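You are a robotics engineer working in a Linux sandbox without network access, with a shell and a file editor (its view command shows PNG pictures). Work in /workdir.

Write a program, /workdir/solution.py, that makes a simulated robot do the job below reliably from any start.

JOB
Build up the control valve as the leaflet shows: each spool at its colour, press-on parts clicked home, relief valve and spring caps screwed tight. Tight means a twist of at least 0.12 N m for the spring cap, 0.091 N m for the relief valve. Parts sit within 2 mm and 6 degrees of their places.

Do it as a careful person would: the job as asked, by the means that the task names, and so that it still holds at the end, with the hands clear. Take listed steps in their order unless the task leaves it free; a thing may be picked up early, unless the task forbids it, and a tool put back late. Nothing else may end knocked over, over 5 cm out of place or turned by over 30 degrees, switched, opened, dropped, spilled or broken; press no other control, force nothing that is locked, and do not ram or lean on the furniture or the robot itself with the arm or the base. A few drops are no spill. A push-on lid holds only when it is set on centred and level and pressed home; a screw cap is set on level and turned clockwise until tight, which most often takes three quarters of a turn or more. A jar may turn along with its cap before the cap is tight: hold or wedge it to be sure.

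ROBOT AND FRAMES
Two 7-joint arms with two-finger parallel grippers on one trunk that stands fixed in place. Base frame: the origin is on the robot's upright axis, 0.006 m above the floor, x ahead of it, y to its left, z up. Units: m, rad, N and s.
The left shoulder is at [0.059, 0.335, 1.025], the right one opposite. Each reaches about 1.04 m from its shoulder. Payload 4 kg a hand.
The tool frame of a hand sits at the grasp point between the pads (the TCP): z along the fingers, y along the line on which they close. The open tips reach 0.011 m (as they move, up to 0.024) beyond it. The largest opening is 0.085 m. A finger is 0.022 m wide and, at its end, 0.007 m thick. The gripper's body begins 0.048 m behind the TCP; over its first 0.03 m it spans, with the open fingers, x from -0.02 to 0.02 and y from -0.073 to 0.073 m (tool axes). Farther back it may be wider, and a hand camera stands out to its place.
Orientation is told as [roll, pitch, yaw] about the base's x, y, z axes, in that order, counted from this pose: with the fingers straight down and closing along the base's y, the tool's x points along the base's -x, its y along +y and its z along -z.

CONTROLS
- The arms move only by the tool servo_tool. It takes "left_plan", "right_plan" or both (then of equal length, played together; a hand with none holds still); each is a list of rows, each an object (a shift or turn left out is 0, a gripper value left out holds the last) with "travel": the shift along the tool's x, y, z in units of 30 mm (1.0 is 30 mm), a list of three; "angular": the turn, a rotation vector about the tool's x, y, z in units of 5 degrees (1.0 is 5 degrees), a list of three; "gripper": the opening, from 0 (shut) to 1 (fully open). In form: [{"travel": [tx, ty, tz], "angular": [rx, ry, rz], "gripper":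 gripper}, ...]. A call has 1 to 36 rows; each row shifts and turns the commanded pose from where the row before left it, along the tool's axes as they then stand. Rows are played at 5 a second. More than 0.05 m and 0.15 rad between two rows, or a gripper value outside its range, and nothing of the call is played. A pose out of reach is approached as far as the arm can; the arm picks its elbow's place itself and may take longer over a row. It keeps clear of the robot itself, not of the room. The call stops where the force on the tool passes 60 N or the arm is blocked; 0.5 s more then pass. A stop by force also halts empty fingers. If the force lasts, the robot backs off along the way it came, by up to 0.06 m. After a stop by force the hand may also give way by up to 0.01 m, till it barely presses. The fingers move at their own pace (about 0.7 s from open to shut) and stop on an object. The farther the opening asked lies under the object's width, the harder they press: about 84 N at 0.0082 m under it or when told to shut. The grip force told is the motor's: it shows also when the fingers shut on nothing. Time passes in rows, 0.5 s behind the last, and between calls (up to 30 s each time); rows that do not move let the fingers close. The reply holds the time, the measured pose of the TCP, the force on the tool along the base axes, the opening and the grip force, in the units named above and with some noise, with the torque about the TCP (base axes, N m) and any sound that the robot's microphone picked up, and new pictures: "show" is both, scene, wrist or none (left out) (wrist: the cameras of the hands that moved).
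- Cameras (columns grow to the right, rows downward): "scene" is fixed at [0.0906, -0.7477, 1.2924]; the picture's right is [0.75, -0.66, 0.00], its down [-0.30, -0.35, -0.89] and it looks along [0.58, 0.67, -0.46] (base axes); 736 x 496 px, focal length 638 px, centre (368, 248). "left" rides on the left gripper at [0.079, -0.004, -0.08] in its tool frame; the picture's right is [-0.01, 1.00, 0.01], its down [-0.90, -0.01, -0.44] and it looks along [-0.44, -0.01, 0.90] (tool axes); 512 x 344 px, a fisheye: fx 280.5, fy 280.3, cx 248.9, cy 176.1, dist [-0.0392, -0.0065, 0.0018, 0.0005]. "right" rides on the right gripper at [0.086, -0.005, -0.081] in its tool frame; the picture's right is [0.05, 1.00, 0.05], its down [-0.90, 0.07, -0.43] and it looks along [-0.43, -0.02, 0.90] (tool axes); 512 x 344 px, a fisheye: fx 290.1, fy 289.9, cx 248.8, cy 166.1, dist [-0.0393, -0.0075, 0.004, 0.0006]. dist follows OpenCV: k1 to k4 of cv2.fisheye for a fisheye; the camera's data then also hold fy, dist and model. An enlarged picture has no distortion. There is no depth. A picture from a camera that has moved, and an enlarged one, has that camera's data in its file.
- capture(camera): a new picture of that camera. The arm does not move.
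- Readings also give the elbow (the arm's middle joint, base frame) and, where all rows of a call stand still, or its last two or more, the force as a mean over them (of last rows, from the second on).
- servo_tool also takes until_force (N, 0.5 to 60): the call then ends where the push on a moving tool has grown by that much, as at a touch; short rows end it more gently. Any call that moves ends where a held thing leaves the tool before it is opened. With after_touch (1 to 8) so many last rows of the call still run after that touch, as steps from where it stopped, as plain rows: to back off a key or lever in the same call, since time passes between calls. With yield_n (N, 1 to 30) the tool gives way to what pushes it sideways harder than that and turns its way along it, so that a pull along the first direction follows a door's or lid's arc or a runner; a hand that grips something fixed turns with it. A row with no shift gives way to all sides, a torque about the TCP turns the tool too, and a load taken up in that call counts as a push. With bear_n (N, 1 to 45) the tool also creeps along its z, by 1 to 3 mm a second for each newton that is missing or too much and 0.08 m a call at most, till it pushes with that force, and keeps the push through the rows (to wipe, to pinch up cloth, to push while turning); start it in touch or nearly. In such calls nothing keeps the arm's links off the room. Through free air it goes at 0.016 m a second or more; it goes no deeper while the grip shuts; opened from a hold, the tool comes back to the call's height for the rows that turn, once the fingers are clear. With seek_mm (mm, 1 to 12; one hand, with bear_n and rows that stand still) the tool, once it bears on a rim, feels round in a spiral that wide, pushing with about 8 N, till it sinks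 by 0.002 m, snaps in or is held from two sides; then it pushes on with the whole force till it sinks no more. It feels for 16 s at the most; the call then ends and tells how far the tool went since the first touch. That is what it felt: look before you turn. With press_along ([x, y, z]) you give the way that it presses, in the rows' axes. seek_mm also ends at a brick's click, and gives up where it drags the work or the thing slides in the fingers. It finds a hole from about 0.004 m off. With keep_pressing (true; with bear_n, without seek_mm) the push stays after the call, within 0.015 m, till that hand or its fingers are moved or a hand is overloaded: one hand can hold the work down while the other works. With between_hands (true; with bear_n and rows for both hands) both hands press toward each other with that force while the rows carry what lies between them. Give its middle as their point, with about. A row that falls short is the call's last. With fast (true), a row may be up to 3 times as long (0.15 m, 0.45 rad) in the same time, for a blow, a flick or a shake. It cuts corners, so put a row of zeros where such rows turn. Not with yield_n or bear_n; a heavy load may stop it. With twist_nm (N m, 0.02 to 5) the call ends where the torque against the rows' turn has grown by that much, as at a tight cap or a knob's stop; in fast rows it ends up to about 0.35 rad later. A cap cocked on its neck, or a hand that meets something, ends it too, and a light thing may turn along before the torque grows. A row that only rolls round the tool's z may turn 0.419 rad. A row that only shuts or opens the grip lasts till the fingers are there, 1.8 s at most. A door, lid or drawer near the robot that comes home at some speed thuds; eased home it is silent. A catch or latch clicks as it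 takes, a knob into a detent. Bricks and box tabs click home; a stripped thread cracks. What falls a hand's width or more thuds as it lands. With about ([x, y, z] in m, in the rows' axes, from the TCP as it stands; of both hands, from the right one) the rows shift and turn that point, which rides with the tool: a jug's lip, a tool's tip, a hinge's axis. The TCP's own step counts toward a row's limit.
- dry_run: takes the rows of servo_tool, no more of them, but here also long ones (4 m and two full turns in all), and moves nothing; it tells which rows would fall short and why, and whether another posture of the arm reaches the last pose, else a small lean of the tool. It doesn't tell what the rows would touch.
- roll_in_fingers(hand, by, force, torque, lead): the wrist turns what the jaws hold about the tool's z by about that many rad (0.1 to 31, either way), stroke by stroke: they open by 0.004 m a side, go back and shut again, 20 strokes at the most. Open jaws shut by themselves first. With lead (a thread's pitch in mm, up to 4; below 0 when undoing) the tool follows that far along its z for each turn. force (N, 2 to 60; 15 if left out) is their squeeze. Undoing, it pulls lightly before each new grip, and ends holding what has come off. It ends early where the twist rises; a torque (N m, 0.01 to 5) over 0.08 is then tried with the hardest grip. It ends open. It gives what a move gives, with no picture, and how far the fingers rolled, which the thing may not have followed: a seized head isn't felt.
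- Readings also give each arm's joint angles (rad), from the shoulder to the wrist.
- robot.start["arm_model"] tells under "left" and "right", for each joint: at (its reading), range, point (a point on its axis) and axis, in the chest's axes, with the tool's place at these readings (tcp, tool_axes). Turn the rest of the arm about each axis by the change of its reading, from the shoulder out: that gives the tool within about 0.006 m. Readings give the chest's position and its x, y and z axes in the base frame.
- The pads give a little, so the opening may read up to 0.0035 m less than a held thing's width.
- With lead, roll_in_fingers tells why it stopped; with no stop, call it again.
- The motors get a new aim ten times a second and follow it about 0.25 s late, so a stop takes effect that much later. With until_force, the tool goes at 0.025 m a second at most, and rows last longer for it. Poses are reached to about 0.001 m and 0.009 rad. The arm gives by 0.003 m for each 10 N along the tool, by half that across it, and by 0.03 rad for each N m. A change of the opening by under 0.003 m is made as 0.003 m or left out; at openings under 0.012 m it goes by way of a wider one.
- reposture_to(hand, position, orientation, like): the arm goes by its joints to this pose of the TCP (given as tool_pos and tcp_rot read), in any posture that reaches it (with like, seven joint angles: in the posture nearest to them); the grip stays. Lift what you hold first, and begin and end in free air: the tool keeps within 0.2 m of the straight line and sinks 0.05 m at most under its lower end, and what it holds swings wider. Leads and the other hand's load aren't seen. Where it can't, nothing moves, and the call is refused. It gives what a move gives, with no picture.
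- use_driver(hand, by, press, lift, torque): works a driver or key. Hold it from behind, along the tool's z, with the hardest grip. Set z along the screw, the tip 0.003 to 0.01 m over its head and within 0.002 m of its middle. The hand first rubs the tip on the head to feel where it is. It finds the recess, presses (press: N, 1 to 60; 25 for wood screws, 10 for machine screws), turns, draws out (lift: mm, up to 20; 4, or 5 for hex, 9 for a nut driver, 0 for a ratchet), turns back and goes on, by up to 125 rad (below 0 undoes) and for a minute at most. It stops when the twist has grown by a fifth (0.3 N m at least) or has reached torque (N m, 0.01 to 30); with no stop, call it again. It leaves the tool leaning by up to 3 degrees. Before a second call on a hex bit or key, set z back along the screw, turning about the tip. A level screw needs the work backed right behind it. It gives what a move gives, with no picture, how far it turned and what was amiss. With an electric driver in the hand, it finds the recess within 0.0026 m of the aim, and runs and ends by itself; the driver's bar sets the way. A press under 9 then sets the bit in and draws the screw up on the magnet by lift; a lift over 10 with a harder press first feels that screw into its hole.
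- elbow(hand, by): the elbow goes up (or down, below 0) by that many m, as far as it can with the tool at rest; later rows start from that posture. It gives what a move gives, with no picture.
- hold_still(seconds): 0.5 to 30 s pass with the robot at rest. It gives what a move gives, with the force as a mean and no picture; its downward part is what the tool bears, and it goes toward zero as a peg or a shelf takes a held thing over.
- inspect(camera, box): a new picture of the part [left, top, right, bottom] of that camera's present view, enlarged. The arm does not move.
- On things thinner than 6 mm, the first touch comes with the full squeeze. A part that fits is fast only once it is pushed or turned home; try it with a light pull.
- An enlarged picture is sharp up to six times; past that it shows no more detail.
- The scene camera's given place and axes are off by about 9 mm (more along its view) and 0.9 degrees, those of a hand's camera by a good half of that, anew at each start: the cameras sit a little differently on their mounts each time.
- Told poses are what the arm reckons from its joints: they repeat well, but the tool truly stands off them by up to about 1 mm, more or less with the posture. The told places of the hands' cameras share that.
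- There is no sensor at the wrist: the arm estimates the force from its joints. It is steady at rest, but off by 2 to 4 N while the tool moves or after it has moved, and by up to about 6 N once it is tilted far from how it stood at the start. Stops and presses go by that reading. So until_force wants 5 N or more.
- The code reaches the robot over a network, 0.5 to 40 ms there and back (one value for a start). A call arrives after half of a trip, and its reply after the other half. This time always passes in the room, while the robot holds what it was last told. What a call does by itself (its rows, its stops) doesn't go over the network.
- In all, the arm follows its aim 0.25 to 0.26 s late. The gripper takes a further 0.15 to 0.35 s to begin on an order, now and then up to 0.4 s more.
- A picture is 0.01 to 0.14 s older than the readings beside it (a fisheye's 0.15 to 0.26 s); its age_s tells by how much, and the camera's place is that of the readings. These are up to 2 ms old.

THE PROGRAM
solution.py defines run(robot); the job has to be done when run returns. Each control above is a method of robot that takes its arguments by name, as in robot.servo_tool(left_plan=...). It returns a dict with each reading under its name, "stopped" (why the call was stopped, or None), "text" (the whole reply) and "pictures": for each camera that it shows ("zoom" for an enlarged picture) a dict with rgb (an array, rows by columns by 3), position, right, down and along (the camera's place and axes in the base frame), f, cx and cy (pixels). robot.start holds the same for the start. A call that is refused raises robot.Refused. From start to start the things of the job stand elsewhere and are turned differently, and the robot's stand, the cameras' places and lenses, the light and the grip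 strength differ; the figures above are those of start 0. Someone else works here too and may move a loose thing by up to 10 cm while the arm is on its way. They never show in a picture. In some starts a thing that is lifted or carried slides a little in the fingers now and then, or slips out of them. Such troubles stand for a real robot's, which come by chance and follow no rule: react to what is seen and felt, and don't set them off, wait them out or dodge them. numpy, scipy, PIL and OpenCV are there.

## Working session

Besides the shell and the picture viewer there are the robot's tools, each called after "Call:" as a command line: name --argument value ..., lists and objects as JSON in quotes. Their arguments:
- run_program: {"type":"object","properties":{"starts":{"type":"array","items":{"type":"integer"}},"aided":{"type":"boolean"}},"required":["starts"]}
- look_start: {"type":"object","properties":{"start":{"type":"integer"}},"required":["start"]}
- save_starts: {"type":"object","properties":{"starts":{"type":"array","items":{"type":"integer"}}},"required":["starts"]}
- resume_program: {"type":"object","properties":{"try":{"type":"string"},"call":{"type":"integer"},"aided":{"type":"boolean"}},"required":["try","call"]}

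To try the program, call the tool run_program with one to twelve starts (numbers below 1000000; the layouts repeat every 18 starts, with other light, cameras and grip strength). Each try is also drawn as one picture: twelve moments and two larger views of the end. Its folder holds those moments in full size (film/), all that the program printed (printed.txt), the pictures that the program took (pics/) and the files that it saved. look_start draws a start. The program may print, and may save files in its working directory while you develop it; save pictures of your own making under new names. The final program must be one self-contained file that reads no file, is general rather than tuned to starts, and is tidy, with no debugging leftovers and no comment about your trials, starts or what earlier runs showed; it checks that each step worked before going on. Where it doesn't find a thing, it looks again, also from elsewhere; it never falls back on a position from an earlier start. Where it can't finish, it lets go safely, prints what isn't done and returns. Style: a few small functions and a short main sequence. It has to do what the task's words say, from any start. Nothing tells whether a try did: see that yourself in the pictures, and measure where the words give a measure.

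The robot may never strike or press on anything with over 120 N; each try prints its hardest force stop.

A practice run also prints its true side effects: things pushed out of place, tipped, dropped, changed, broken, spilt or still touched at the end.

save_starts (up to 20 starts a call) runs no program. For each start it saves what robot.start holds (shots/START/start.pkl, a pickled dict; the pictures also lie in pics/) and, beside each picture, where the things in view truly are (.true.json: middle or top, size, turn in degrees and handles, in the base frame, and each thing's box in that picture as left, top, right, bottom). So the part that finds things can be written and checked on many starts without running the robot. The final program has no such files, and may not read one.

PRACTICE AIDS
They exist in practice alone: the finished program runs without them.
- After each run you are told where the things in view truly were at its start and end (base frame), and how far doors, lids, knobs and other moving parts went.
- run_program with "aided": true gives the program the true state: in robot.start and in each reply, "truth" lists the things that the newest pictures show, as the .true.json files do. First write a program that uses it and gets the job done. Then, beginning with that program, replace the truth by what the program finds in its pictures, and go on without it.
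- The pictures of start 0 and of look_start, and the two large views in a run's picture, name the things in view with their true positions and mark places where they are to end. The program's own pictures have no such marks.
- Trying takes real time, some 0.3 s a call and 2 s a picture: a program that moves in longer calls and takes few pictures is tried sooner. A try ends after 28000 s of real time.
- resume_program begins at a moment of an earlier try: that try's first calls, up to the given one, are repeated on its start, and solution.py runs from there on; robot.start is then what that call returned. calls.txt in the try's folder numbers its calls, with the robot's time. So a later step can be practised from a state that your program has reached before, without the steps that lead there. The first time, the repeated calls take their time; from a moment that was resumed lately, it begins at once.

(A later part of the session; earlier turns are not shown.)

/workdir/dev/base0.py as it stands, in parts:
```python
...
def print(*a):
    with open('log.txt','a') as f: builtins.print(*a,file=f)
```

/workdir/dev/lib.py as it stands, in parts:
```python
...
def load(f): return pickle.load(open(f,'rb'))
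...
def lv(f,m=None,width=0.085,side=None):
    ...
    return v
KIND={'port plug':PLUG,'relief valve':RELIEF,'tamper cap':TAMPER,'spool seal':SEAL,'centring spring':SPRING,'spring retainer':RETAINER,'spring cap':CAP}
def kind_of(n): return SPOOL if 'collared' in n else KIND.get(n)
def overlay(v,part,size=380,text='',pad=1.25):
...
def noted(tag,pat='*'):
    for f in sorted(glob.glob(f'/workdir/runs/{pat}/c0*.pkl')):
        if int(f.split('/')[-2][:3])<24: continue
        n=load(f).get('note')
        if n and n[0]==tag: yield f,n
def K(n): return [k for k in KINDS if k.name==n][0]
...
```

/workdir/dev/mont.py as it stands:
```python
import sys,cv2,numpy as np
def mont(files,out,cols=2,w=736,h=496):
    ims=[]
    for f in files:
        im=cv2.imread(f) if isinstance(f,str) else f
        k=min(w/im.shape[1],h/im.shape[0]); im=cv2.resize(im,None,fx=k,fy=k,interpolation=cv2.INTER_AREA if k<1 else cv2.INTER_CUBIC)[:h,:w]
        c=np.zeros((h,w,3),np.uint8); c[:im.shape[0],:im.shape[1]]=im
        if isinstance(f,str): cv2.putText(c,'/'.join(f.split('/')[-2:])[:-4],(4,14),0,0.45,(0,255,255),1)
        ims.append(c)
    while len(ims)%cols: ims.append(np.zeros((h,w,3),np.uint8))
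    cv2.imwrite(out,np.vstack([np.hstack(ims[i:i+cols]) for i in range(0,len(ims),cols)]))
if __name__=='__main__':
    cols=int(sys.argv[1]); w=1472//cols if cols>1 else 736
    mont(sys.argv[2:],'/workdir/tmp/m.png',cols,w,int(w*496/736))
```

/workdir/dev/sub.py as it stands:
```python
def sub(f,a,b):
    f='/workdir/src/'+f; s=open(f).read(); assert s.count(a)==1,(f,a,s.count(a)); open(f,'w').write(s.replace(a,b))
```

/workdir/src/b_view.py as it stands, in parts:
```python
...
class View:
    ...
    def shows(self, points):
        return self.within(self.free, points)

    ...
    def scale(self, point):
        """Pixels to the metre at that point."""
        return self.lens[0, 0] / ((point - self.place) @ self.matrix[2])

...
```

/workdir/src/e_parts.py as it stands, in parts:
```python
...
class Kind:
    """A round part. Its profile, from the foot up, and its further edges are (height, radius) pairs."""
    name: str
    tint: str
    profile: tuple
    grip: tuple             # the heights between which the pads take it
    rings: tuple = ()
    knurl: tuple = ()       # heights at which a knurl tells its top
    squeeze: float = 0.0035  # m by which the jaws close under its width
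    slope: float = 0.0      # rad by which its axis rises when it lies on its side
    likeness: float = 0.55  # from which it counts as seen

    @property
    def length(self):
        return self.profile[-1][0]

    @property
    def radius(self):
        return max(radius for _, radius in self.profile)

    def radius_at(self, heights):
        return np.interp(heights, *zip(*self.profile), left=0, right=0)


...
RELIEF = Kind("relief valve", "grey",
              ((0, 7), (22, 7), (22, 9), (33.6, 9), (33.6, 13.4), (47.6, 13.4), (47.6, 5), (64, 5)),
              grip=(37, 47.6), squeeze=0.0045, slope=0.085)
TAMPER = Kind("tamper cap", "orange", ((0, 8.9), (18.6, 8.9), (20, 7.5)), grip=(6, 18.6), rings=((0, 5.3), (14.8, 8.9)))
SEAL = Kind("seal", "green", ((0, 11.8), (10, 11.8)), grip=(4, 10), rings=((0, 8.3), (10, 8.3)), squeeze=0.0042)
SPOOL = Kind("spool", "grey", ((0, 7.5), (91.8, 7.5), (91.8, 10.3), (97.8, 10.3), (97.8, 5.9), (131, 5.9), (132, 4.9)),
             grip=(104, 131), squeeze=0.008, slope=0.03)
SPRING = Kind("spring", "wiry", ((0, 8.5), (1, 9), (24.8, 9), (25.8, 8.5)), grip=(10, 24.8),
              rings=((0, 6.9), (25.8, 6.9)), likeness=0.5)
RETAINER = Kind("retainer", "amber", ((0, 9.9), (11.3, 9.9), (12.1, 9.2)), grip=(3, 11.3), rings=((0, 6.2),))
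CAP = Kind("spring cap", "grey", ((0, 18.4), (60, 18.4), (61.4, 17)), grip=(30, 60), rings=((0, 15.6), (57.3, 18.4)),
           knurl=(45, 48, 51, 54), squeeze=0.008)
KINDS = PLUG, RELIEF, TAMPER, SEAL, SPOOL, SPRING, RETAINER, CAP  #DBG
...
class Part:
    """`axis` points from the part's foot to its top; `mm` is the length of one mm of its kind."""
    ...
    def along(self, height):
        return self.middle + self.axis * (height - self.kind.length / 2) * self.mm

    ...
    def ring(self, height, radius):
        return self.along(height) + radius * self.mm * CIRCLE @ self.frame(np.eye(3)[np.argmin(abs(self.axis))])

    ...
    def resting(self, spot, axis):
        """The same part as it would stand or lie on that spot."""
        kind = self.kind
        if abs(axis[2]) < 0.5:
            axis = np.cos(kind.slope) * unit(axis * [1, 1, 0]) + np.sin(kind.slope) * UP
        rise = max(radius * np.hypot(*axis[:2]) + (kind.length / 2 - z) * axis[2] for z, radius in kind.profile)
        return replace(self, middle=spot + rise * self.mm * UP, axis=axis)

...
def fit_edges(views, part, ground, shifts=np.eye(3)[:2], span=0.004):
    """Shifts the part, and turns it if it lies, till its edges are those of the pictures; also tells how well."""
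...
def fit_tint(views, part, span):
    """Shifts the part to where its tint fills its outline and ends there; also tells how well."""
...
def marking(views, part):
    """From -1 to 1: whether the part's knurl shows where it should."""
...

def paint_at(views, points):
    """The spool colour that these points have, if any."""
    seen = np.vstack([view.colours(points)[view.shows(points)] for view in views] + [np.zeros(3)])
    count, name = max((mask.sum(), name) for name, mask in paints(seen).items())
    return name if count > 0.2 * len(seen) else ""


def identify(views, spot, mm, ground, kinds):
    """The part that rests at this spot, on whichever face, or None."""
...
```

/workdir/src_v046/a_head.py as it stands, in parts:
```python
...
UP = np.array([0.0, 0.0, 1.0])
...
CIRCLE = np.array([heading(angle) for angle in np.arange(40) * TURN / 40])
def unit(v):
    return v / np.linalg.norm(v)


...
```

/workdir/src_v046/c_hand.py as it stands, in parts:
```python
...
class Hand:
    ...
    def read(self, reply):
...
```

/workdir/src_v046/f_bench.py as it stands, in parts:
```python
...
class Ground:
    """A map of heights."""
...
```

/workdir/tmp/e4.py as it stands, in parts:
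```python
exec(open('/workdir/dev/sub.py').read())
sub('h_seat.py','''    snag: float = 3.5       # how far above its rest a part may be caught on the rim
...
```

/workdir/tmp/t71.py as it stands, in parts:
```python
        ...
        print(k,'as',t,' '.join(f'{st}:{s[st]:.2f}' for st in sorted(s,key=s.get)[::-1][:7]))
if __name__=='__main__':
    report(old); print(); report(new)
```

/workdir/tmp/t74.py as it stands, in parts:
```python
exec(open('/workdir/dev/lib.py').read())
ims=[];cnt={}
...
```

View /workdir/tmp/m.png

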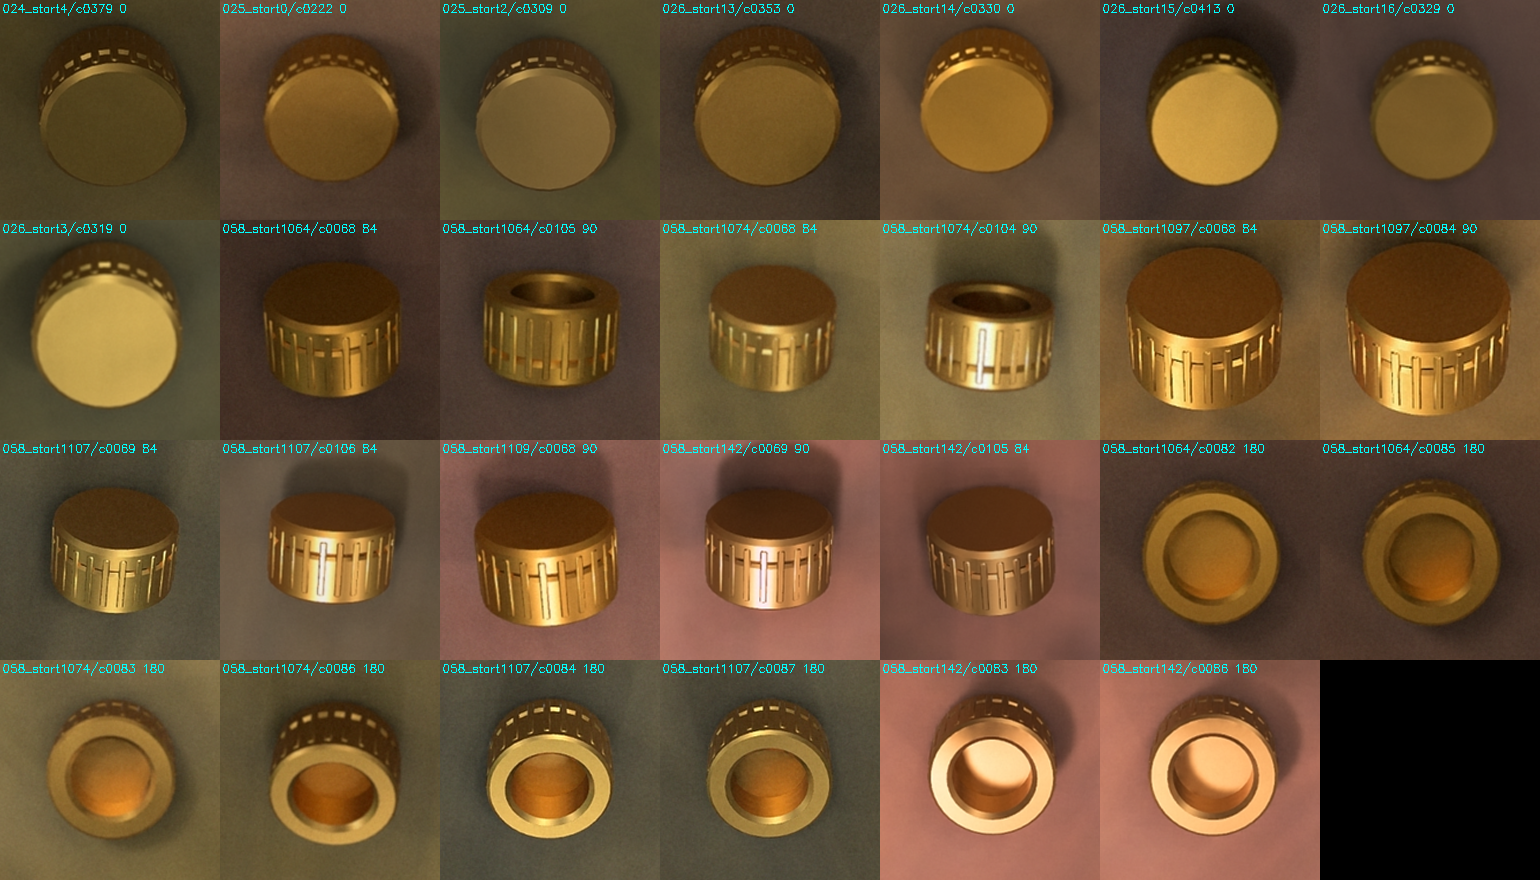

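```bash
cd /workdir && cat > tmp/t75.py <<'EOF'
exec(open('/workdir/dev/lib.py').read())
import multiprocessing,collections
cv2.setNumThreads(1)
def mouth_raw(view,part,r0):
    facing=unit(view.place-part.middle)@part.axis
    height=part.kind.length*(facing>0)
    points=np.array([part.ring(height,r) for r in r0+np.linspace(-1,1,5)])
    runs=np.cross(part.axis,points-part.along(height))*100
    e=view.edges(points,runs,0.0002)
    return facing,e.mean(1).max(),e.max(0).mean(),view.shows(points).all()
def hyps(views,spot,mm,ground,kind):
    found=[]
    part, span = Part(kind, spot, UP, mm), max(0.008, 0.3 * kind.length * mm)
    lying = [fit_tint(views, part.resting(spot, axis), span) for axis in CIRCLE[:20:1 if kind.length > 30 else 2]]
    for part, fill in (fit_tint(views, part.resting(spot, UP), span), max(lying, key=lambda fit: fit[1])):
        for way in ((1,) if kind in (SEAL, SPRING) else (1, -1)) * int(fill > 0.25):
            fitted, edges = fit_edges(views, part.resting(np.r_[part.middle[:2], spot[2]], way * part.axis), ground)
            found.append((edges + 0.3 * fill + 0.06 * marking(views, fitted) + 0.02 * fitted.axis[2], fitted))
    return found
def one(a):
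    f,n=a
    T=[t for t in load(f)['truth'] or [] if kind_of(t['name']) is K(n[1]) and np.linalg.norm(np.array(t['centre'])-n[2])<0.012]
    tilt=T[0]['tilt'] if T else -1
    v=lv(f); k=K(n[1])
    H=hyps([v],np.r_[n[2][:2],n[5]],n[4],Ground(0),k)
    return f[14:],n[1],tilt,[(s,p.axis,mouth_raw(v,p,k.rings[0][1])) for s,p in H]
if __name__=='__main__':
    A=[(f,n) for f,n in noted('look') if n[1] in('retainer','tamper cap')]
    with multiprocessing.Pool(2) as P: R=P.map(one,A,4)
    pickle.dump(R,open('/workdir/tmp/t75.pkl','wb'))
    for f,k,t,H in R:
        if t>30 and k=='retainer' : print(f,t,*[f'| {a[2]:.0f} s{s:.2f} f{m[0]:.1f} {m[1]:.2f} {m[2]:.2f}' for s,a,m in H])
    for kn in ('retainer','tamper cap'):
        X=np.array([[H[0][2][1],H[0][2][2],H[1][2][1],H[1][2][2]] for f,k,t,H in R if k==kn and t<30 and len(H)>1 and H[0][1][2]>0.5]); print(kn,len(X),np.percentile(X,[0,50,95,99,100],axis=0))
EOF
timeout 570 python3 tmp/t75.py | cut -c1-170
```

```text
058_start1064/c0068.pkl 84 | 1 s0.53 f0.9 0.17 0.25 | -1 s0.45 f-0.9 0.33 0.45 | 0 s0.64 f0.4 0.10 0.15 | 0 s0.60 f-0.5 0.09 0.14
058_start1064/c0082.pkl 180 | 1 s0.72 f1.0 0.51 0.54 | -1 s0.67 f-1.0 0.43 0.54 | 0 s0.46 f0.2 0.28 0.36 | 0 s0.49 f-0.2 0.28 0.36
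058_start1064/c0085.pkl 180 | 1 s0.66 f1.0 0.35 0.49 | -1 s0.65 f-1.0 0.41 0.49 | 0 s0.44 f0.2 0.27 0.35 | 0 s0.47 f-0.2 0.30 0.40
058_start1064/c0088.pkl 180 | 1 s0.64 f0.9 0.41 0.51 | -1 s0.65 f-0.9 0.45 0.54 | 0 s0.45 f0.5 0.18 0.24 | 0 s0.46 f-0.5 0.31 0.38
058_start1064/c0105.pkl 90 | 1 s0.58 f0.9 0.26 0.33 | -1 s0.54 f-0.9 0.37 0.47 | 0 s0.63 f0.3 0.34 0.40 | 0 s0.64 f-0.3 0.33 0.39
058_start1064/c0108.pkl 90 | 1 s0.60 f0.8 0.21 0.29 | -1 s0.53 f-0.8 0.21 0.28 | 0 s0.59 f-0.6 0.09 0.14 | 0 s0.70 f0.6 0.09 0.13
058_start1064/c0113.pkl 90 | 1 s0.54 f1.0 0.32 0.45 | -1 s0.54 f-1.0 0.39 0.47 | 0 s0.62 f0.3 0.33 0.39 | 0 s0.64 f-0.3 0.36 0.40
058_start1064/c0129.pkl 84 | 1 s0.53 f0.9 0.29 0.43 | -1 s0.51 f-0.9 0.35 0.45 | 0 s0.57 f0.3 0.22 0.28 | 0 s0.60 f-0.3 0.39 0.45
058_start1064/c0134.pkl 84 | 1 s0.53 f1.0 0.31 0.45 | -1 s0.51 f-1.0 0.36 0.45 | 0 s0.56 f0.3 0.20 0.24 | 0 s0.61 f-0.3 0.41 0.46
058_start1064/c0137.pkl 84 | 1 s0.52 f1.0 0.20 0.27 | -1 s0.48 f-1.0 0.31 0.45 | 0 s0.55 f0.2 0.21 0.23 | 0 s0.58 f-0.2 0.33 0.38
058_start1074/c0068.pkl 84 | 1 s0.51 f0.9 0.17 0.23 | -1 s0.48 f-0.9 0.19 0.29 | 0 s0.61 f0.5 0.07 0.11 | 0 s0.56 f-0.5 0.07 0.11
058_start1074/c0083.pkl 180 | 1 s0.63 f1.0 0.47 0.50 | -1 s0.63 f-1.0 0.41 0.49 | 0 s0.45 f0.3 0.28 0.34 | 0 s0.50 f-0.3 0.33 0.41
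058_start1074/c0086.pkl 180 | 1 s0.66 f0.8 0.56 0.63 | -1 s0.64 f-0.8 0.51 0.60 | 0 s0.52 f0.6 0.25 0.38 | 0 s0.49 f-0.6 0.29 0.40
058_start1074/c0089.pkl 180 | 1 s0.58 f0.9 0.41 0.48 | -1 s0.59 f-0.9 0.43 0.49 | 0 s0.42 f0.5 0.26 0.38 | 0 s0.43 f-0.5 0.24 0.33
058_start1074/c0104.pkl 90 | 1 s0.54 f0.9 0.29 0.40 | -1 s0.47 f-0.9 0.37 0.50 | 0 s0.64 f-0.3 0.38 0.50 | 0 s0.65 f0.3 0.28 0.37
058_start1074/c0107.pkl 90 | 1 s0.53 f0.9 0.19 0.27 | -1 s0.48 f-0.9 0.25 0.38 | 0 s0.66 f0.5 0.09 0.14 | 0 s0.55 f-0.5 0.12 0.17
058_start1074/c0110.pkl 90 | 1 s0.58 f0.8 0.24 0.37 | -1 s0.51 f-0.8 0.28 0.35 | 0 s0.63 f-0.6 0.36 0.48 | 0 s0.64 f0.6 0.43 0.46
058_start1074/c0127.pkl 90 | 1 s0.56 f0.8 0.25 0.38 | -1 s0.53 f-0.8 0.30 0.38 | 0 s0.64 f0.6 0.41 0.44 | 0 s0.62 f-0.6 0.36 0.45
058_start1074/c0130.pkl 90 | 1 s0.57 f0.9 0.25 0.35 | -1 s0.52 f-0.9 0.36 0.45 | 0 s0.64 f0.4 0.33 0.39 | 0 s0.64 f-0.4 0.32 0.42
058_start1074/c0133.pkl 90 | 1 s0.57 f0.9 0.24 0.34 | -1 s0.52 f-0.9 0.37 0.45 | 0 s0.65 f0.3 0.33 0.40 | 0 s0.64 f-0.4 0.43 0.51
058_start1097/c0068.pkl 84 | 1 s0.52 f0.8 0.17 0.27 | -1 s0.47 f-0.8 0.19 0.27 | 0 s0.64 f0.6 0.09 0.15 | 0 s0.60 f-0.6 0.09 0.14
058_start1097/c0084.pkl 90 | 1 s0.59 f0.7 0.22 0.29 | -1 s0.55 f-0.7 0.22 0.29 | 0 s0.70 f0.7 0.09 0.14 | 0 s0.59 f-0.7 0.09 0.13
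058_start1097/c0087.pkl 90 | 1 s0.54 f1.0 0.22 0.30 | -1 s0.50 f-1.0 0.34 0.47 | 0 s0.66 f0.2 0.14 0.17 | 0 s0.57 f-0.2 0.24 0.27
058_start1097/c0092.pkl 90 | 1 s0.58 f0.9 0.25 0.36 | -1 s0.49 f-0.9 0.25 0.36 | 0 s0.64 f-0.3 0.34 0.44 | 0 s0.63 f0.3 0.28 0.36
058_start1107/c0069.pkl 84 | 1 s0.59 f0.9 0.18 0.26 | -1 s0.49 f-0.9 0.30 0.45 | 0 s0.63 f0.5 0.09 0.14 | 0 s0.59 f-0.5 0.09 0.14
058_start1107/c0084.pkl 180 | 1 s0.69 f0.8 0.61 0.69 | -1 s0.63 f-0.8 0.48 0.67 | 0 s0.45 f0.6 0.24 0.36 | 0 s0.46 f-0.6 0.15 0.22
058_start1107/c0087.pkl 180 | 1 s0.68 f0.9 0.52 0.60 | -1 s0.63 f-0.9 0.44 0.60 | 0 s0.43 f0.5 0.16 0.23 | 0 s0.44 f-0.5 0.19 0.26
058_start1107/c0090.pkl 180 | 1 s0.66 f0.9 0.52 0.58 | -1 s0.62 f-0.9 0.42 0.57 | 0 s0.42 f0.4 0.25 0.37 | 0 s0.47 f-0.5 0.33 0.39
058_start1107/c0106.pkl 84 | 1 s0.54 f1.0 0.19 0.26 | -1 s0.52 f-1.0 0.41 0.50 | 0 s0.51 f-0.3 0.05 0.07 | 0 s0.55 f0.3 0.05 0.07
058_start1107/c0109.pkl 84 | 1 s0.58 f0.8 0.26 0.38 | -1 s0.54 f-0.8 0.27 0.38 | 0 s0.61 f0.6 0.33 0.49 | 0 s0.62 f-0.6 0.39 0.50
058_start1107/c0112.pkl 84 | 1 s0.58 f0.8 0.28 0.37 | -1 s0.52 f-0.8 0.26 0.37 | 0 s0.60 f0.6 0.32 0.50 | 0 s0.63 f-0.6 0.42 0.51
058_start1107/c0128.pkl 84 | 1 s0.60 f0.8 0.18 0.25 | -1 s0.52 f-0.8 0.15 0.24 | 0 s0.64 f0.6 0.08 0.12 | 0 s0.60 f-0.6 0.07 0.11
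058_start1107/c0131.pkl 84 | 1 s0.54 f0.9 0.17 0.25 | -1 s0.50 f-0.9 0.35 0.45 | 0 s0.61 f0.3 0.08 0.11 | 0 s0.57 f-0.3 0.08 0.12
058_start1107/c0134.pkl 84 | 1 s0.60 f0.8 0.18 0.26 | -1 s0.52 f-0.8 0.17 0.23 | 0 s0.65 f0.6 0.09 0.13 | 0 s0.61 f-0.6 0.09 0.14
058_start1109/c0068.pkl 90 | 1 s0.56 f0.9 0.21 0.28 | -1 s0.53 f-0.9 0.36 0.48 | 0 s0.62 f-0.5 0.14 0.18 | 0 s0.74 f0.5 0.09 0.14
058_start142/c0069.pkl 90 | 1 s0.56 f0.9 0.19 0.27 | -1 s0.54 f-0.9 0.38 0.48 | 0 s0.58 f-0.5 0.09 0.11 | 0 s0.72 f0.5 0.06 0.09
058_start142/c0083.pkl 180 | 1 s0.77 f0.9 0.72 0.75 | -1 s0.77 f-0.9 0.57 0.73 | 0 s0.52 f-0.4 0.32 0.39 | 0 s0.55 f0.4 0.25 0.34
058_start142/c0086.pkl 180 | 1 s0.77 f0.9 0.73 0.74 | -1 s0.76 f-0.9 0.60 0.73 | 0 s0.52 f-0.3 0.41 0.46 | 0 s0.48 f0.3 0.19 0.26
058_start142/c0089.pkl 180 | 1 s0.74 f1.0 0.61 0.68 | -1 s0.74 f-1.0 0.60 0.68 | 0 s0.55 f-0.2 0.38 0.45 | 0 s0.49 f0.3 0.27 0.38
058_start142/c0105.pkl 84 | 1 s0.55 f0.9 0.17 0.24 | -1 s0.49 f-0.9 0.17 0.24 | 0 s0.65 f0.5 0.03 0.05 | 0 s0.58 f-0.5 0.03 0.05
058_start142/c0110.pkl 84 | 1 s0.52 f0.9 0.35 0.49 | -1 s0.51 f-0.9 0.38 0.49 | 0 s0.64 f-0.3 0.39 0.47 | 0 s0.62 f0.3 0.25 0.34
058_start142/c0113.pkl 84 | 1 s0.55 f0.7 0.17 0.23 | -1 s0.49 f-0.7 0.17 0.23 | 0 s0.66 f0.7 0.06 0.09 | 0 s0.60 f-0.7 0.05 0.09
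058_start142/c0130.pkl 84 | 1 s0.53 f1.0 0.15 0.22 | -1 s0.53 f-0.9 0.34 0.44 | 0 s0.62 f0.3 0.04 0.05 | 0 s0.55 f-0.3 0.03 0.05
058_start142/c0133.pkl 84 | 1 s0.59 f0.8 0.16 0.23 | -1 s0.52 f-0.8 0.16 0.22 | 0 s0.65 f0.6 0.04 0.05 | 0 s0.59 f-0.6 0.04 0.05
058_start142/c0137.pkl 84 | 1 s0.58 f0.8 0.27 0.38 | -1 s0.55 f-0.8 0.23 0.34 | 0 s0.66 f-0.5 0.41 0.52 | 0 s0.65 f0.5 0.34 0.49
retainer 229 [[0.0161 0.0228 0.0174 0.0231]
 [0.0491 0.0761 0.0489 0.0769]
 [0.1859 0.2779 0.2036 0.2854]
 [0.5843 0.6897 0.6099 0.701 ]
 [0.7179 0.7446 0.6184 0.7117]]
tamper cap 103 [[0.0265 0.0397 0.0363 0.0477]
 [0.0675 0.0891 0.0661 0.091 ]
 [0.1027 0.149  0.1588 0.1783]
 [0.2437 0.4223 0.6989 0.6989]
 [0.35   0.6018 0.7091 0.7091]]
```

```bash
cd /workdir && cat > tmp/t76.py <<'EOF'
import pickle,numpy as np
R=pickle.load(open('/workdir/tmp/t75.pkl','rb'))
def doubt(m):
    f,_,e,sh=m
    return max(0,e-0.2 if f>0 else 0.4-e) if abs(f)>0.15 and sh else 0
marg={}
for f,k,t,H in R:
    if not H: continue
    old=np.array([h[0] for h in H]); new=old-0.5*np.array([doubt(h[2]) for h in H])
    a,b=old.argmax(),new.argmax()
    mo,mn=np.diff(np.sort(old))[-1],np.diff(np.sort(new))[-1]
    marg.setdefault((k,round(H[b][1][2])),[]).append((mo,mn,new[b]))
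    if a!=b or mn<0.03 or new[b]<old[b]-0.01: print(f,k,t,'CHANGED'*int(a!=b),*[f'| {h[1][2]:.0f} {o:.2f}>{n:.2f} f{h[2][0]:.1f}' for h,o,n in zip(H,old,new)])
for k,v in marg.items(): print(k,len(v),np.percentile(v,[0,10,50],axis=0).round(2).T.tolist())
EOF
python3 tmp/t76.py | cut -c1-170
```

```text
032_start87/c0184.pkl tamper cap 88  | 1 0.68>0.68 f0.7 | -1 0.54>0.44 f-0.7 | 0 0.71>0.71 f0.7 | 0 0.63>0.51 f-0.7
058_start1064/c0082.pkl retainer 180 CHANGED | 1 0.72>0.56 f1.0 | -1 0.67>0.67 f-1.0 | 0 0.46>0.38 f0.2 | 0 0.49>0.47 f-0.2
058_start1064/c0085.pkl retainer 180 CHANGED | 1 0.66>0.52 f1.0 | -1 0.65>0.65 f-1.0 | 0 0.44>0.37 f0.2 | 0 0.47>0.47 f-0.2
058_start1064/c0159.pkl tamper cap 88  | 1 0.51>0.51 f1.0 | -1 0.45>0.38 f-1.0 | 0 0.59>0.52 f-0.2 | 0 0.63>0.59 f0.2
058_start1074/c0086.pkl retainer 180 CHANGED | 1 0.66>0.45 f0.8 | -1 0.64>0.64 f-0.8 | 0 0.52>0.43 f0.6 | 0 0.49>0.49 f-0.6
058_start1074/c0104.pkl retainer 90 CHANGED | 1 0.54>0.44 f0.9 | -1 0.47>0.47 f-0.9 | 0 0.64>0.64 f-0.3 | 0 0.65>0.57 f0.3
058_start1074/c0110.pkl retainer 90 CHANGED | 1 0.58>0.50 f0.8 | -1 0.51>0.48 f-0.8 | 0 0.63>0.63 f-0.6 | 0 0.64>0.51 f0.6
058_start1074/c0127.pkl retainer 90 CHANGED | 1 0.56>0.47 f0.8 | -1 0.53>0.51 f-0.8 | 0 0.64>0.51 f0.6 | 0 0.62>0.62 f-0.6
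058_start1074/c0130.pkl retainer 90 CHANGED | 1 0.57>0.50 f0.9 | -1 0.52>0.52 f-0.9 | 0 0.64>0.55 f0.4 | 0 0.64>0.64 f-0.4
058_start1074/c0133.pkl retainer 90 CHANGED | 1 0.57>0.50 f0.9 | -1 0.52>0.52 f-0.9 | 0 0.65>0.55 f0.3 | 0 0.64>0.64 f-0.4
058_start1107/c0084.pkl retainer 180 CHANGED | 1 0.69>0.45 f0.8 | -1 0.63>0.63 f-0.8 | 0 0.45>0.37 f0.6 | 0 0.46>0.37 f-0.6
058_start1107/c0087.pkl retainer 180 CHANGED | 1 0.68>0.48 f0.9 | -1 0.63>0.63 f-0.9 | 0 0.43>0.42 f0.5 | 0 0.44>0.37 f-0.5
058_start1107/c0090.pkl retainer 180 CHANGED | 1 0.66>0.47 f0.9 | -1 0.62>0.62 f-0.9 | 0 0.42>0.33 f0.4 | 0 0.47>0.47 f-0.5
058_start1107/c0106.pkl retainer 84  | 1 0.54>0.51 f1.0 | -1 0.52>0.52 f-1.0 | 0 0.51>0.35 f-0.3 | 0 0.55>0.55 f0.3
058_start1109/c0110.pkl retainer -1 CHANGED | 1 0.57>0.48 f1.0 | -1 0.52>0.52 f-1.0 | 0 0.70>0.60 f0.3 | 0 0.69>0.69 f-0.3
058_start142/c0086.pkl retainer 180 CHANGED | 1 0.77>0.50 f0.9 | -1 0.76>0.76 f-0.9 | 0 0.52>0.52 f-0.3 | 0 0.48>0.45 f0.3
('tamper cap', 1) 99 [[0.11, 0.13, 0.16], [0.18, 0.25, 0.28], [0.72, 0.76, 0.79]]
('retainer', 1) 216 [[0.12, 0.14, 0.2], [0.19, 0.23, 0.29], [0.6, 0.71, 0.77]]
('tamper cap', 0) 23 [[0.03, 0.04, 0.06], [0.03, 0.04, 0.09], [0.59, 0.64, 0.68]]
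('retainer', -1) 18 [[0.0, 0.01, 0.02], [0.12, 0.13, 0.19], [0.59, 0.62, 0.71]]
('retainer', 0) 40 [[0.0, 0.01, 0.04], [0.03, 0.07, 0.1], [0.55, 0.61, 0.64]]
('tamper cap', -1) 12 [[0.07, 0.11, 0.13], [0.19, 0.22, 0.26], [0.79, 0.79, 0.81]]
```

```bash
cd /workdir && cat > tmp/e1.py <<'EOF'
exec(open('/workdir/dev/sub.py').read())
sub('e_parts.py','''    knurl: tuple = ()       # heights at which a knurl tells its top
''','''    knurl: tuple = ()       # heights at which a knurl tells its top
    mouth: float = 0.0      # radius of the hollow that tells its foot from its plain top
''')
sub('e_parts.py','''TAMPER = Kind("tamper cap", "orange", ((0, 8.9), (18.6, 8.9), (20, 7.5)), grip=(6, 18.6), rings=((0, 5.3), (14.8, 8.9)))
''','''TAMPER = Kind("tamper cap", "orange", ((0, 8.9), (18.6, 8.9), (20, 7.5)), grip=(6, 18.6),
              rings=((0, 5.3), (14.8, 8.9)), mouth=5.3)
''')
sub('e_parts.py','''grip=(3, 11.3), rings=((0, 6.2),))
''','''grip=(3, 11.3),
                rings=((0, 6.2),), mouth=6.2, likeness=0.5)
''')
sub('e_parts.py','''def paint_at(views, points):''','''def wrong_end(view, part):
    """How clearly a close picture shows a mouth where the part's top should be, or none at its foot."""
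    facing = unit(view.place - part.middle) @ part.axis
    rings = np.array([part.ring(part.kind.length * (facing > 0), part.kind.mouth + step / 2) for step in range(-2, 3)])
    if not part.kind.mouth or abs(facing) < 0.15 or view.scale(part.middle) < 2500 or not view.shows(rings).all():
        return 0.0
    edge = view.edges(rings, np.cross(part.axis, rings - part.middle) / part.mm, 0.0002).max(0).mean()
    return max(0.0, edge - 0.2 if facing > 0 else 0.4 - edge)


def paint_at(views, points):''')
sub('e_parts.py','''                found.append((edges + 0.3 * fill + 0.06 * marking(views, fitted) + 0.02 * fitted.axis[2], fitted))
''','''                signs = 0.06 * marking(views, fitted) - 0.5 * wrong_end(views[0], fitted) + 0.02 * fitted.axis[2]
                found.append((edges + 0.3 * fill + signs, fitted))
''')
EOF
python3 tmp/e1.py; cat > tmp/t77.py <<'EOF'
exec(open('/workdir/dev/lib.py').read())
S=[];L=[]
for f,n in list(noted('look','05[78]*')):
    v=lv(f); L.append(v.scale(n[2]))
for f,n in list(noted('survey','058*'))[:20]:
    v=lv(f); S.append(v.scale(v.place-0.42*UP))
print(np.percentile(L,[0,5,50,100]),np.percentile(S,[0,50,100]))
EOF
python3 tmp/t77.py; timeout 500 python3 dev/recheck.py '058*'
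```

```text
[1923.8565 1983.952  5061.9027 5765.7343] [893.6367 897.2986 901.4419]
18 surveys
058_start1064/bench1.pkl was missing 0 ['POSE retainer [ 0.66  -0.419  0.739]', 'POSE retainer [0.45  0.301 0.739]']
058_start1064/bench2.pkl was missing 0 ['POSE retainer [ 0.66  -0.419  0.739]', 'POSE retainer [0.448 0.297 0.739]']
058_start1074/bench1.pkl was missing 0 ['POSE retainer [ 0.675 -0.34   0.74 ]']
058_start1074/bench2.pkl was missing 0 ['POSE retainer [ 0.675 -0.34   0.74 ]']
058_start1097/bench1.pkl was missing 0 ['POSE tamper cap [0.634 0.314 0.748]']
058_start1097/bench2.pkl was missing 0 ['POSE tamper cap [0.633 0.314 0.748]', 'POSE retainer [0.387 0.118 0.744]']
058_start1107/bench1.pkl was missing 0 ['POSE retainer [ 0.698 -0.419  0.755]']
058_start1107/bench2.pkl was missing 0 ['POSE retainer [ 0.698 -0.419  0.755]', 'POSE retainer [ 0.642 -0.514  0.755]']
058_start142/bench1.pkl was missing 1 ['MISSING port plug', 'POSE retainer [0.66  0.42  0.748]']
058_start142/bench2.pkl was missing 0 ['POSE retainer [0.66  0.42  0.748]']
('port plug', True) 35 [0.7  0.7  0.71 0.71]
('relief valve', False) 11 [0.55 0.57 0.58 0.59]
('relief valve', True) 7 [0.72 0.72 0.73 0.73]
('retainer', False) 17 [0.57 0.58 0.58 0.61]
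('retainer', True) 37 [0.59 0.61 0.67 0.67]
('seal', False) 12 [0.61 0.69 0.72 0.73]
('seal', True) 42 [0.73 0.75 0.76 0.76]
('spool', True) 54 [0.68 0.69 0.69 0.69]
('spring', True) 54 [0.66 0.67 0.67 0.67]
('spring cap', False) 54 [0.64 0.65 0.66 0.66]
('tamper cap', False) 4 [0.68 0.71 0.71 0.74]
('tamper cap', True) 14 [0.69 0.69 0.75 0.75]
```

```bash
cd /workdir && sed -i 's/view.scale(part.middle) < 2500/view.scale(part.middle) < 1500/' src/e_parts.py && cat > tmp/t78.py <<'EOF'
exec(open('/workdir/dev/lib.py').read())
ims=[]
for f,n in noted('look'):
    if n[1]!='relief valve' or abs(n[3][2])>0.5: continue
    T=[t for t in load(f)['truth'] or [] if kind_of(t['name']) is RELIEF]
    v=lv(f); print(f[14:],[(t['tilt'],t['yaw'],t['centre']) for t in T],end=' ')
    p=identify([v],np.r_[n[2][:2],n[5]],n[4],Ground(0),[replace(RELIEF,likeness=0.3)])
    if p and T: print('     err',(p.middle-T[0]['centre'])*1000,np.degrees(np.arctan2(p.axis[1],p.axis[0])))
    if p: ims.append(overlay(v,p,380,f'{f[14:]} {p.likeness:.2f}',1.15))
ims=ims[::2][:12]
while len(ims)%4: ims.append(ims[0]*0)
cv2.imwrite('/workdir/tmp/m.png',np.vstack([np.hstack(ims[i:i+4]) for i in range(0,len(ims),4)]))
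EOF
python3 tmp/t78.py | cut -c1-200
```

```text
032_start62/c0125.pkl [(85, -100.0, [0.669, 0.114, 0.747])] identify [0.6676 0.1144] 1 | relief valve 0 0.61 | relief valve 0 0.47 | relief valve 1 0.35
     err [-1.      0.75    0.6433] 162.0
032_start62/c0138.pkl [(85, -126.0, [0.66, 0.444, 0.747])] identify [0.66  0.444] 1 | relief valve 0 0.63 | relief valve 0 0.45 | relief valve 1 0.43
     err [-0.875   0.25    0.6433] 134.78621529407926
032_start75/c0205.pkl [(85, 162.0, [0.64, 0.392, 0.762])] identify [0.64   0.3918] 1 | relief valve 0 0.60 | relief valve 0 0.45 | relief valve 1 0.45
     err [-0.25   -0.125   1.0762] -107.77890099648054
032_start85/c0126.pkl [(85, 27.0, [0.617, 0.457, 0.753])] identify [0.6179 0.4558] 1 | relief valve 0 0.58 | relief valve 0 0.44 | relief valve 1 0.37
     err [ 0.5    -0.875   0.6771] 126.2161993016166
033_start62/c0167.pkl [(85, -169.0, [0.656, 0.466, 0.747])] identify [0.6538 0.465 ] 1 | relief valve 0 0.62 | relief valve 0 0.44 | relief valve -1 0.41
     err [-0.375  -0.25    0.7839] 100.92687647244601
035_start75/c0187.pkl [(85, 0.0, [0.636, 0.388, 0.762])] identify [0.6369 0.3861] 1 | relief valve 0 0.60 | relief valve -1 0.45 | relief valve 0 0.44
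     err [ 0.     -0.625   1.1542] -80.77919101419204
058_start1064/c0200.pkl [(85, -174.0, [0.536, -0.251, 0.745])] identify [ 0.528 -0.252] 1 | relief valve 0 0.55 | relief valve 0 0.40 | relief valve 1 0.33
     err [0.125  1.5    1.3333] 87.61028550066392
058_start1064/c0203.pkl [(85, -174.0, [0.536, -0.251, 0.745])] identify [ 0.528 -0.252] 1 | relief valve 0 0.56 | relief valve 0 0.42 | relief valve 1 0.40
     err [0.125  0.25   1.3333] 87.61028550066392
058_start1064/c0206.pkl [(85, -174.0, [0.536, -0.251, 0.745])] identify [ 0.528 -0.252] 1 | relief valve 0 0.54 | relief valve 0 0.43 | relief valve 1 0.29
     err [0.5    1.875  1.3333] 87.61028550066392
058_start1074/c0212.pkl [(85, 0.0, [0.664, -0.548, 0.746])] identify [ 0.666 -0.548] 1 | relief valve 0 0.63 | relief valve 0 0.49 | relief valve 1 0.32
     err [0.     0.625  1.3173] 90.0
058_start1074/c0215.pkl [(85, 0.0, [0.664, -0.548, 0.746])] identify [ 0.666 -0.548] 1 | relief valve 0 0.64 | relief valve 0 0.49 | relief valve 1 0.32
     err [0.     0.875  1.3173] 89.76726755317836
058_start1074/c0219.pkl [(85, 0.0, [0.664, -0.548, 0.746])] identify [ 0.666 -0.548] 1 | relief valve 0 0.66 | relief valve 0 0.49 | relief valve 1 0.47
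     err [0.125  0.125  1.3173] 89.53453510635673
058_start1097/c0182.pkl [(85, 97.0, [0.54, -0.262, 0.75])] identify [ 0.538 -0.268] 1 | relief valve 0 0.62 | relief valve 0 0.44 | relief valve 1 0.40
     err [0.5    0.125  1.4192] 178.08944070242177
058_start1097/c0187.pkl [(85, 97.0, [0.54, -0.262, 0.75])] identify [ 0.538 -0.268] 1 | relief valve 0 0.61 | relief valve 0 0.47 | relief valve 1 0.43
     err [-0.125  -0.125   1.4192] 178.51400943521693
058_start1097/c0190.pkl [(85, 97.0, [0.54, -0.262, 0.75])] identify [ 0.538 -0.268] 1 | relief valve 0 0.59 | relief valve 0 0.47 | relief valve 1 0.42
     err [-0.25    0.      1.4192] 178.30172506881937
058_start1107/c0193.pkl [(85, 167.0, [0.64, -0.45, 0.761])] identify [ 0.632 -0.448] 1 | relief valve 0 0.52 | relief valve 0 0.41 | relief valve 1 0.38
     err [0.     0.875  1.2655] 86.2574871489969
058_start1107/c0197.pkl [(85, 167.0, [0.64, -0.45, 0.761])] identify [ 0.632 -0.448] 1 | relief valve 0 0.60 | relief valve 0 0.41 | relief valve 1 0.41
     err [0.5    0.125  1.2655] 86.4913942021846
058_start1107/c0200.pkl [(85, 167.0, [0.64, -0.45, 0.761])] identify [ 0.632 -0.448] 1 | relief valve 0 0.60 | relief valve 0 0.41 | relief valve 1 0.40
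     err [ 0.375  -0.25    1.2655] 86.4913942021846
058_start1109/c0212.pkl [] identify [ 0.518 -0.344] 1 | relief valve 0 0.58 | relief valve 0 0.42 | relief valve 1 0.36
058_start1109/c0215.pkl [] identify [ 0.518 -0.344] 1 | relief valve 0 0.52 | relief valve 0 0.37 | relief valve 1 0.24
058_start1109/c0220.pkl [] identify [ 0.518 -0.344] 1 | relief valve 0 0.62 | relief valve 0 0.40 | relief valve 1 0.39
058_start142/c0223.pkl [(85, -5.0, [0.482, -0.181, 0.754])] identify [ 0.488 -0.174] 1 | relief valve 0 0.63 | relief valve 0 0.44 | relief valve 1 0.40
     err [ 1.     -0.375   0.4381] 93.25871717484341
058_start142/c0228.pkl [(85, -5.0, [0.482, -0.181, 0.754])] identify [ 0.488 -0.174] 1 | relief valve 0 0.58 | relief valve 0 0.39 | relief valve 1 0.37
     err [-0.375   0.875   0.4381] 93.25871717484341
058_start142/c0231.pkl [(85, -5.0, [0.482, -0.181, 0.754])] identify [ 0.488 -0.174] 1 | relief valve 0 0.65 | relief valve 0 0.43 | relief valve 1 0.41
     err [ 0.5    -0.125   0.4381] 93.25871717484341
```

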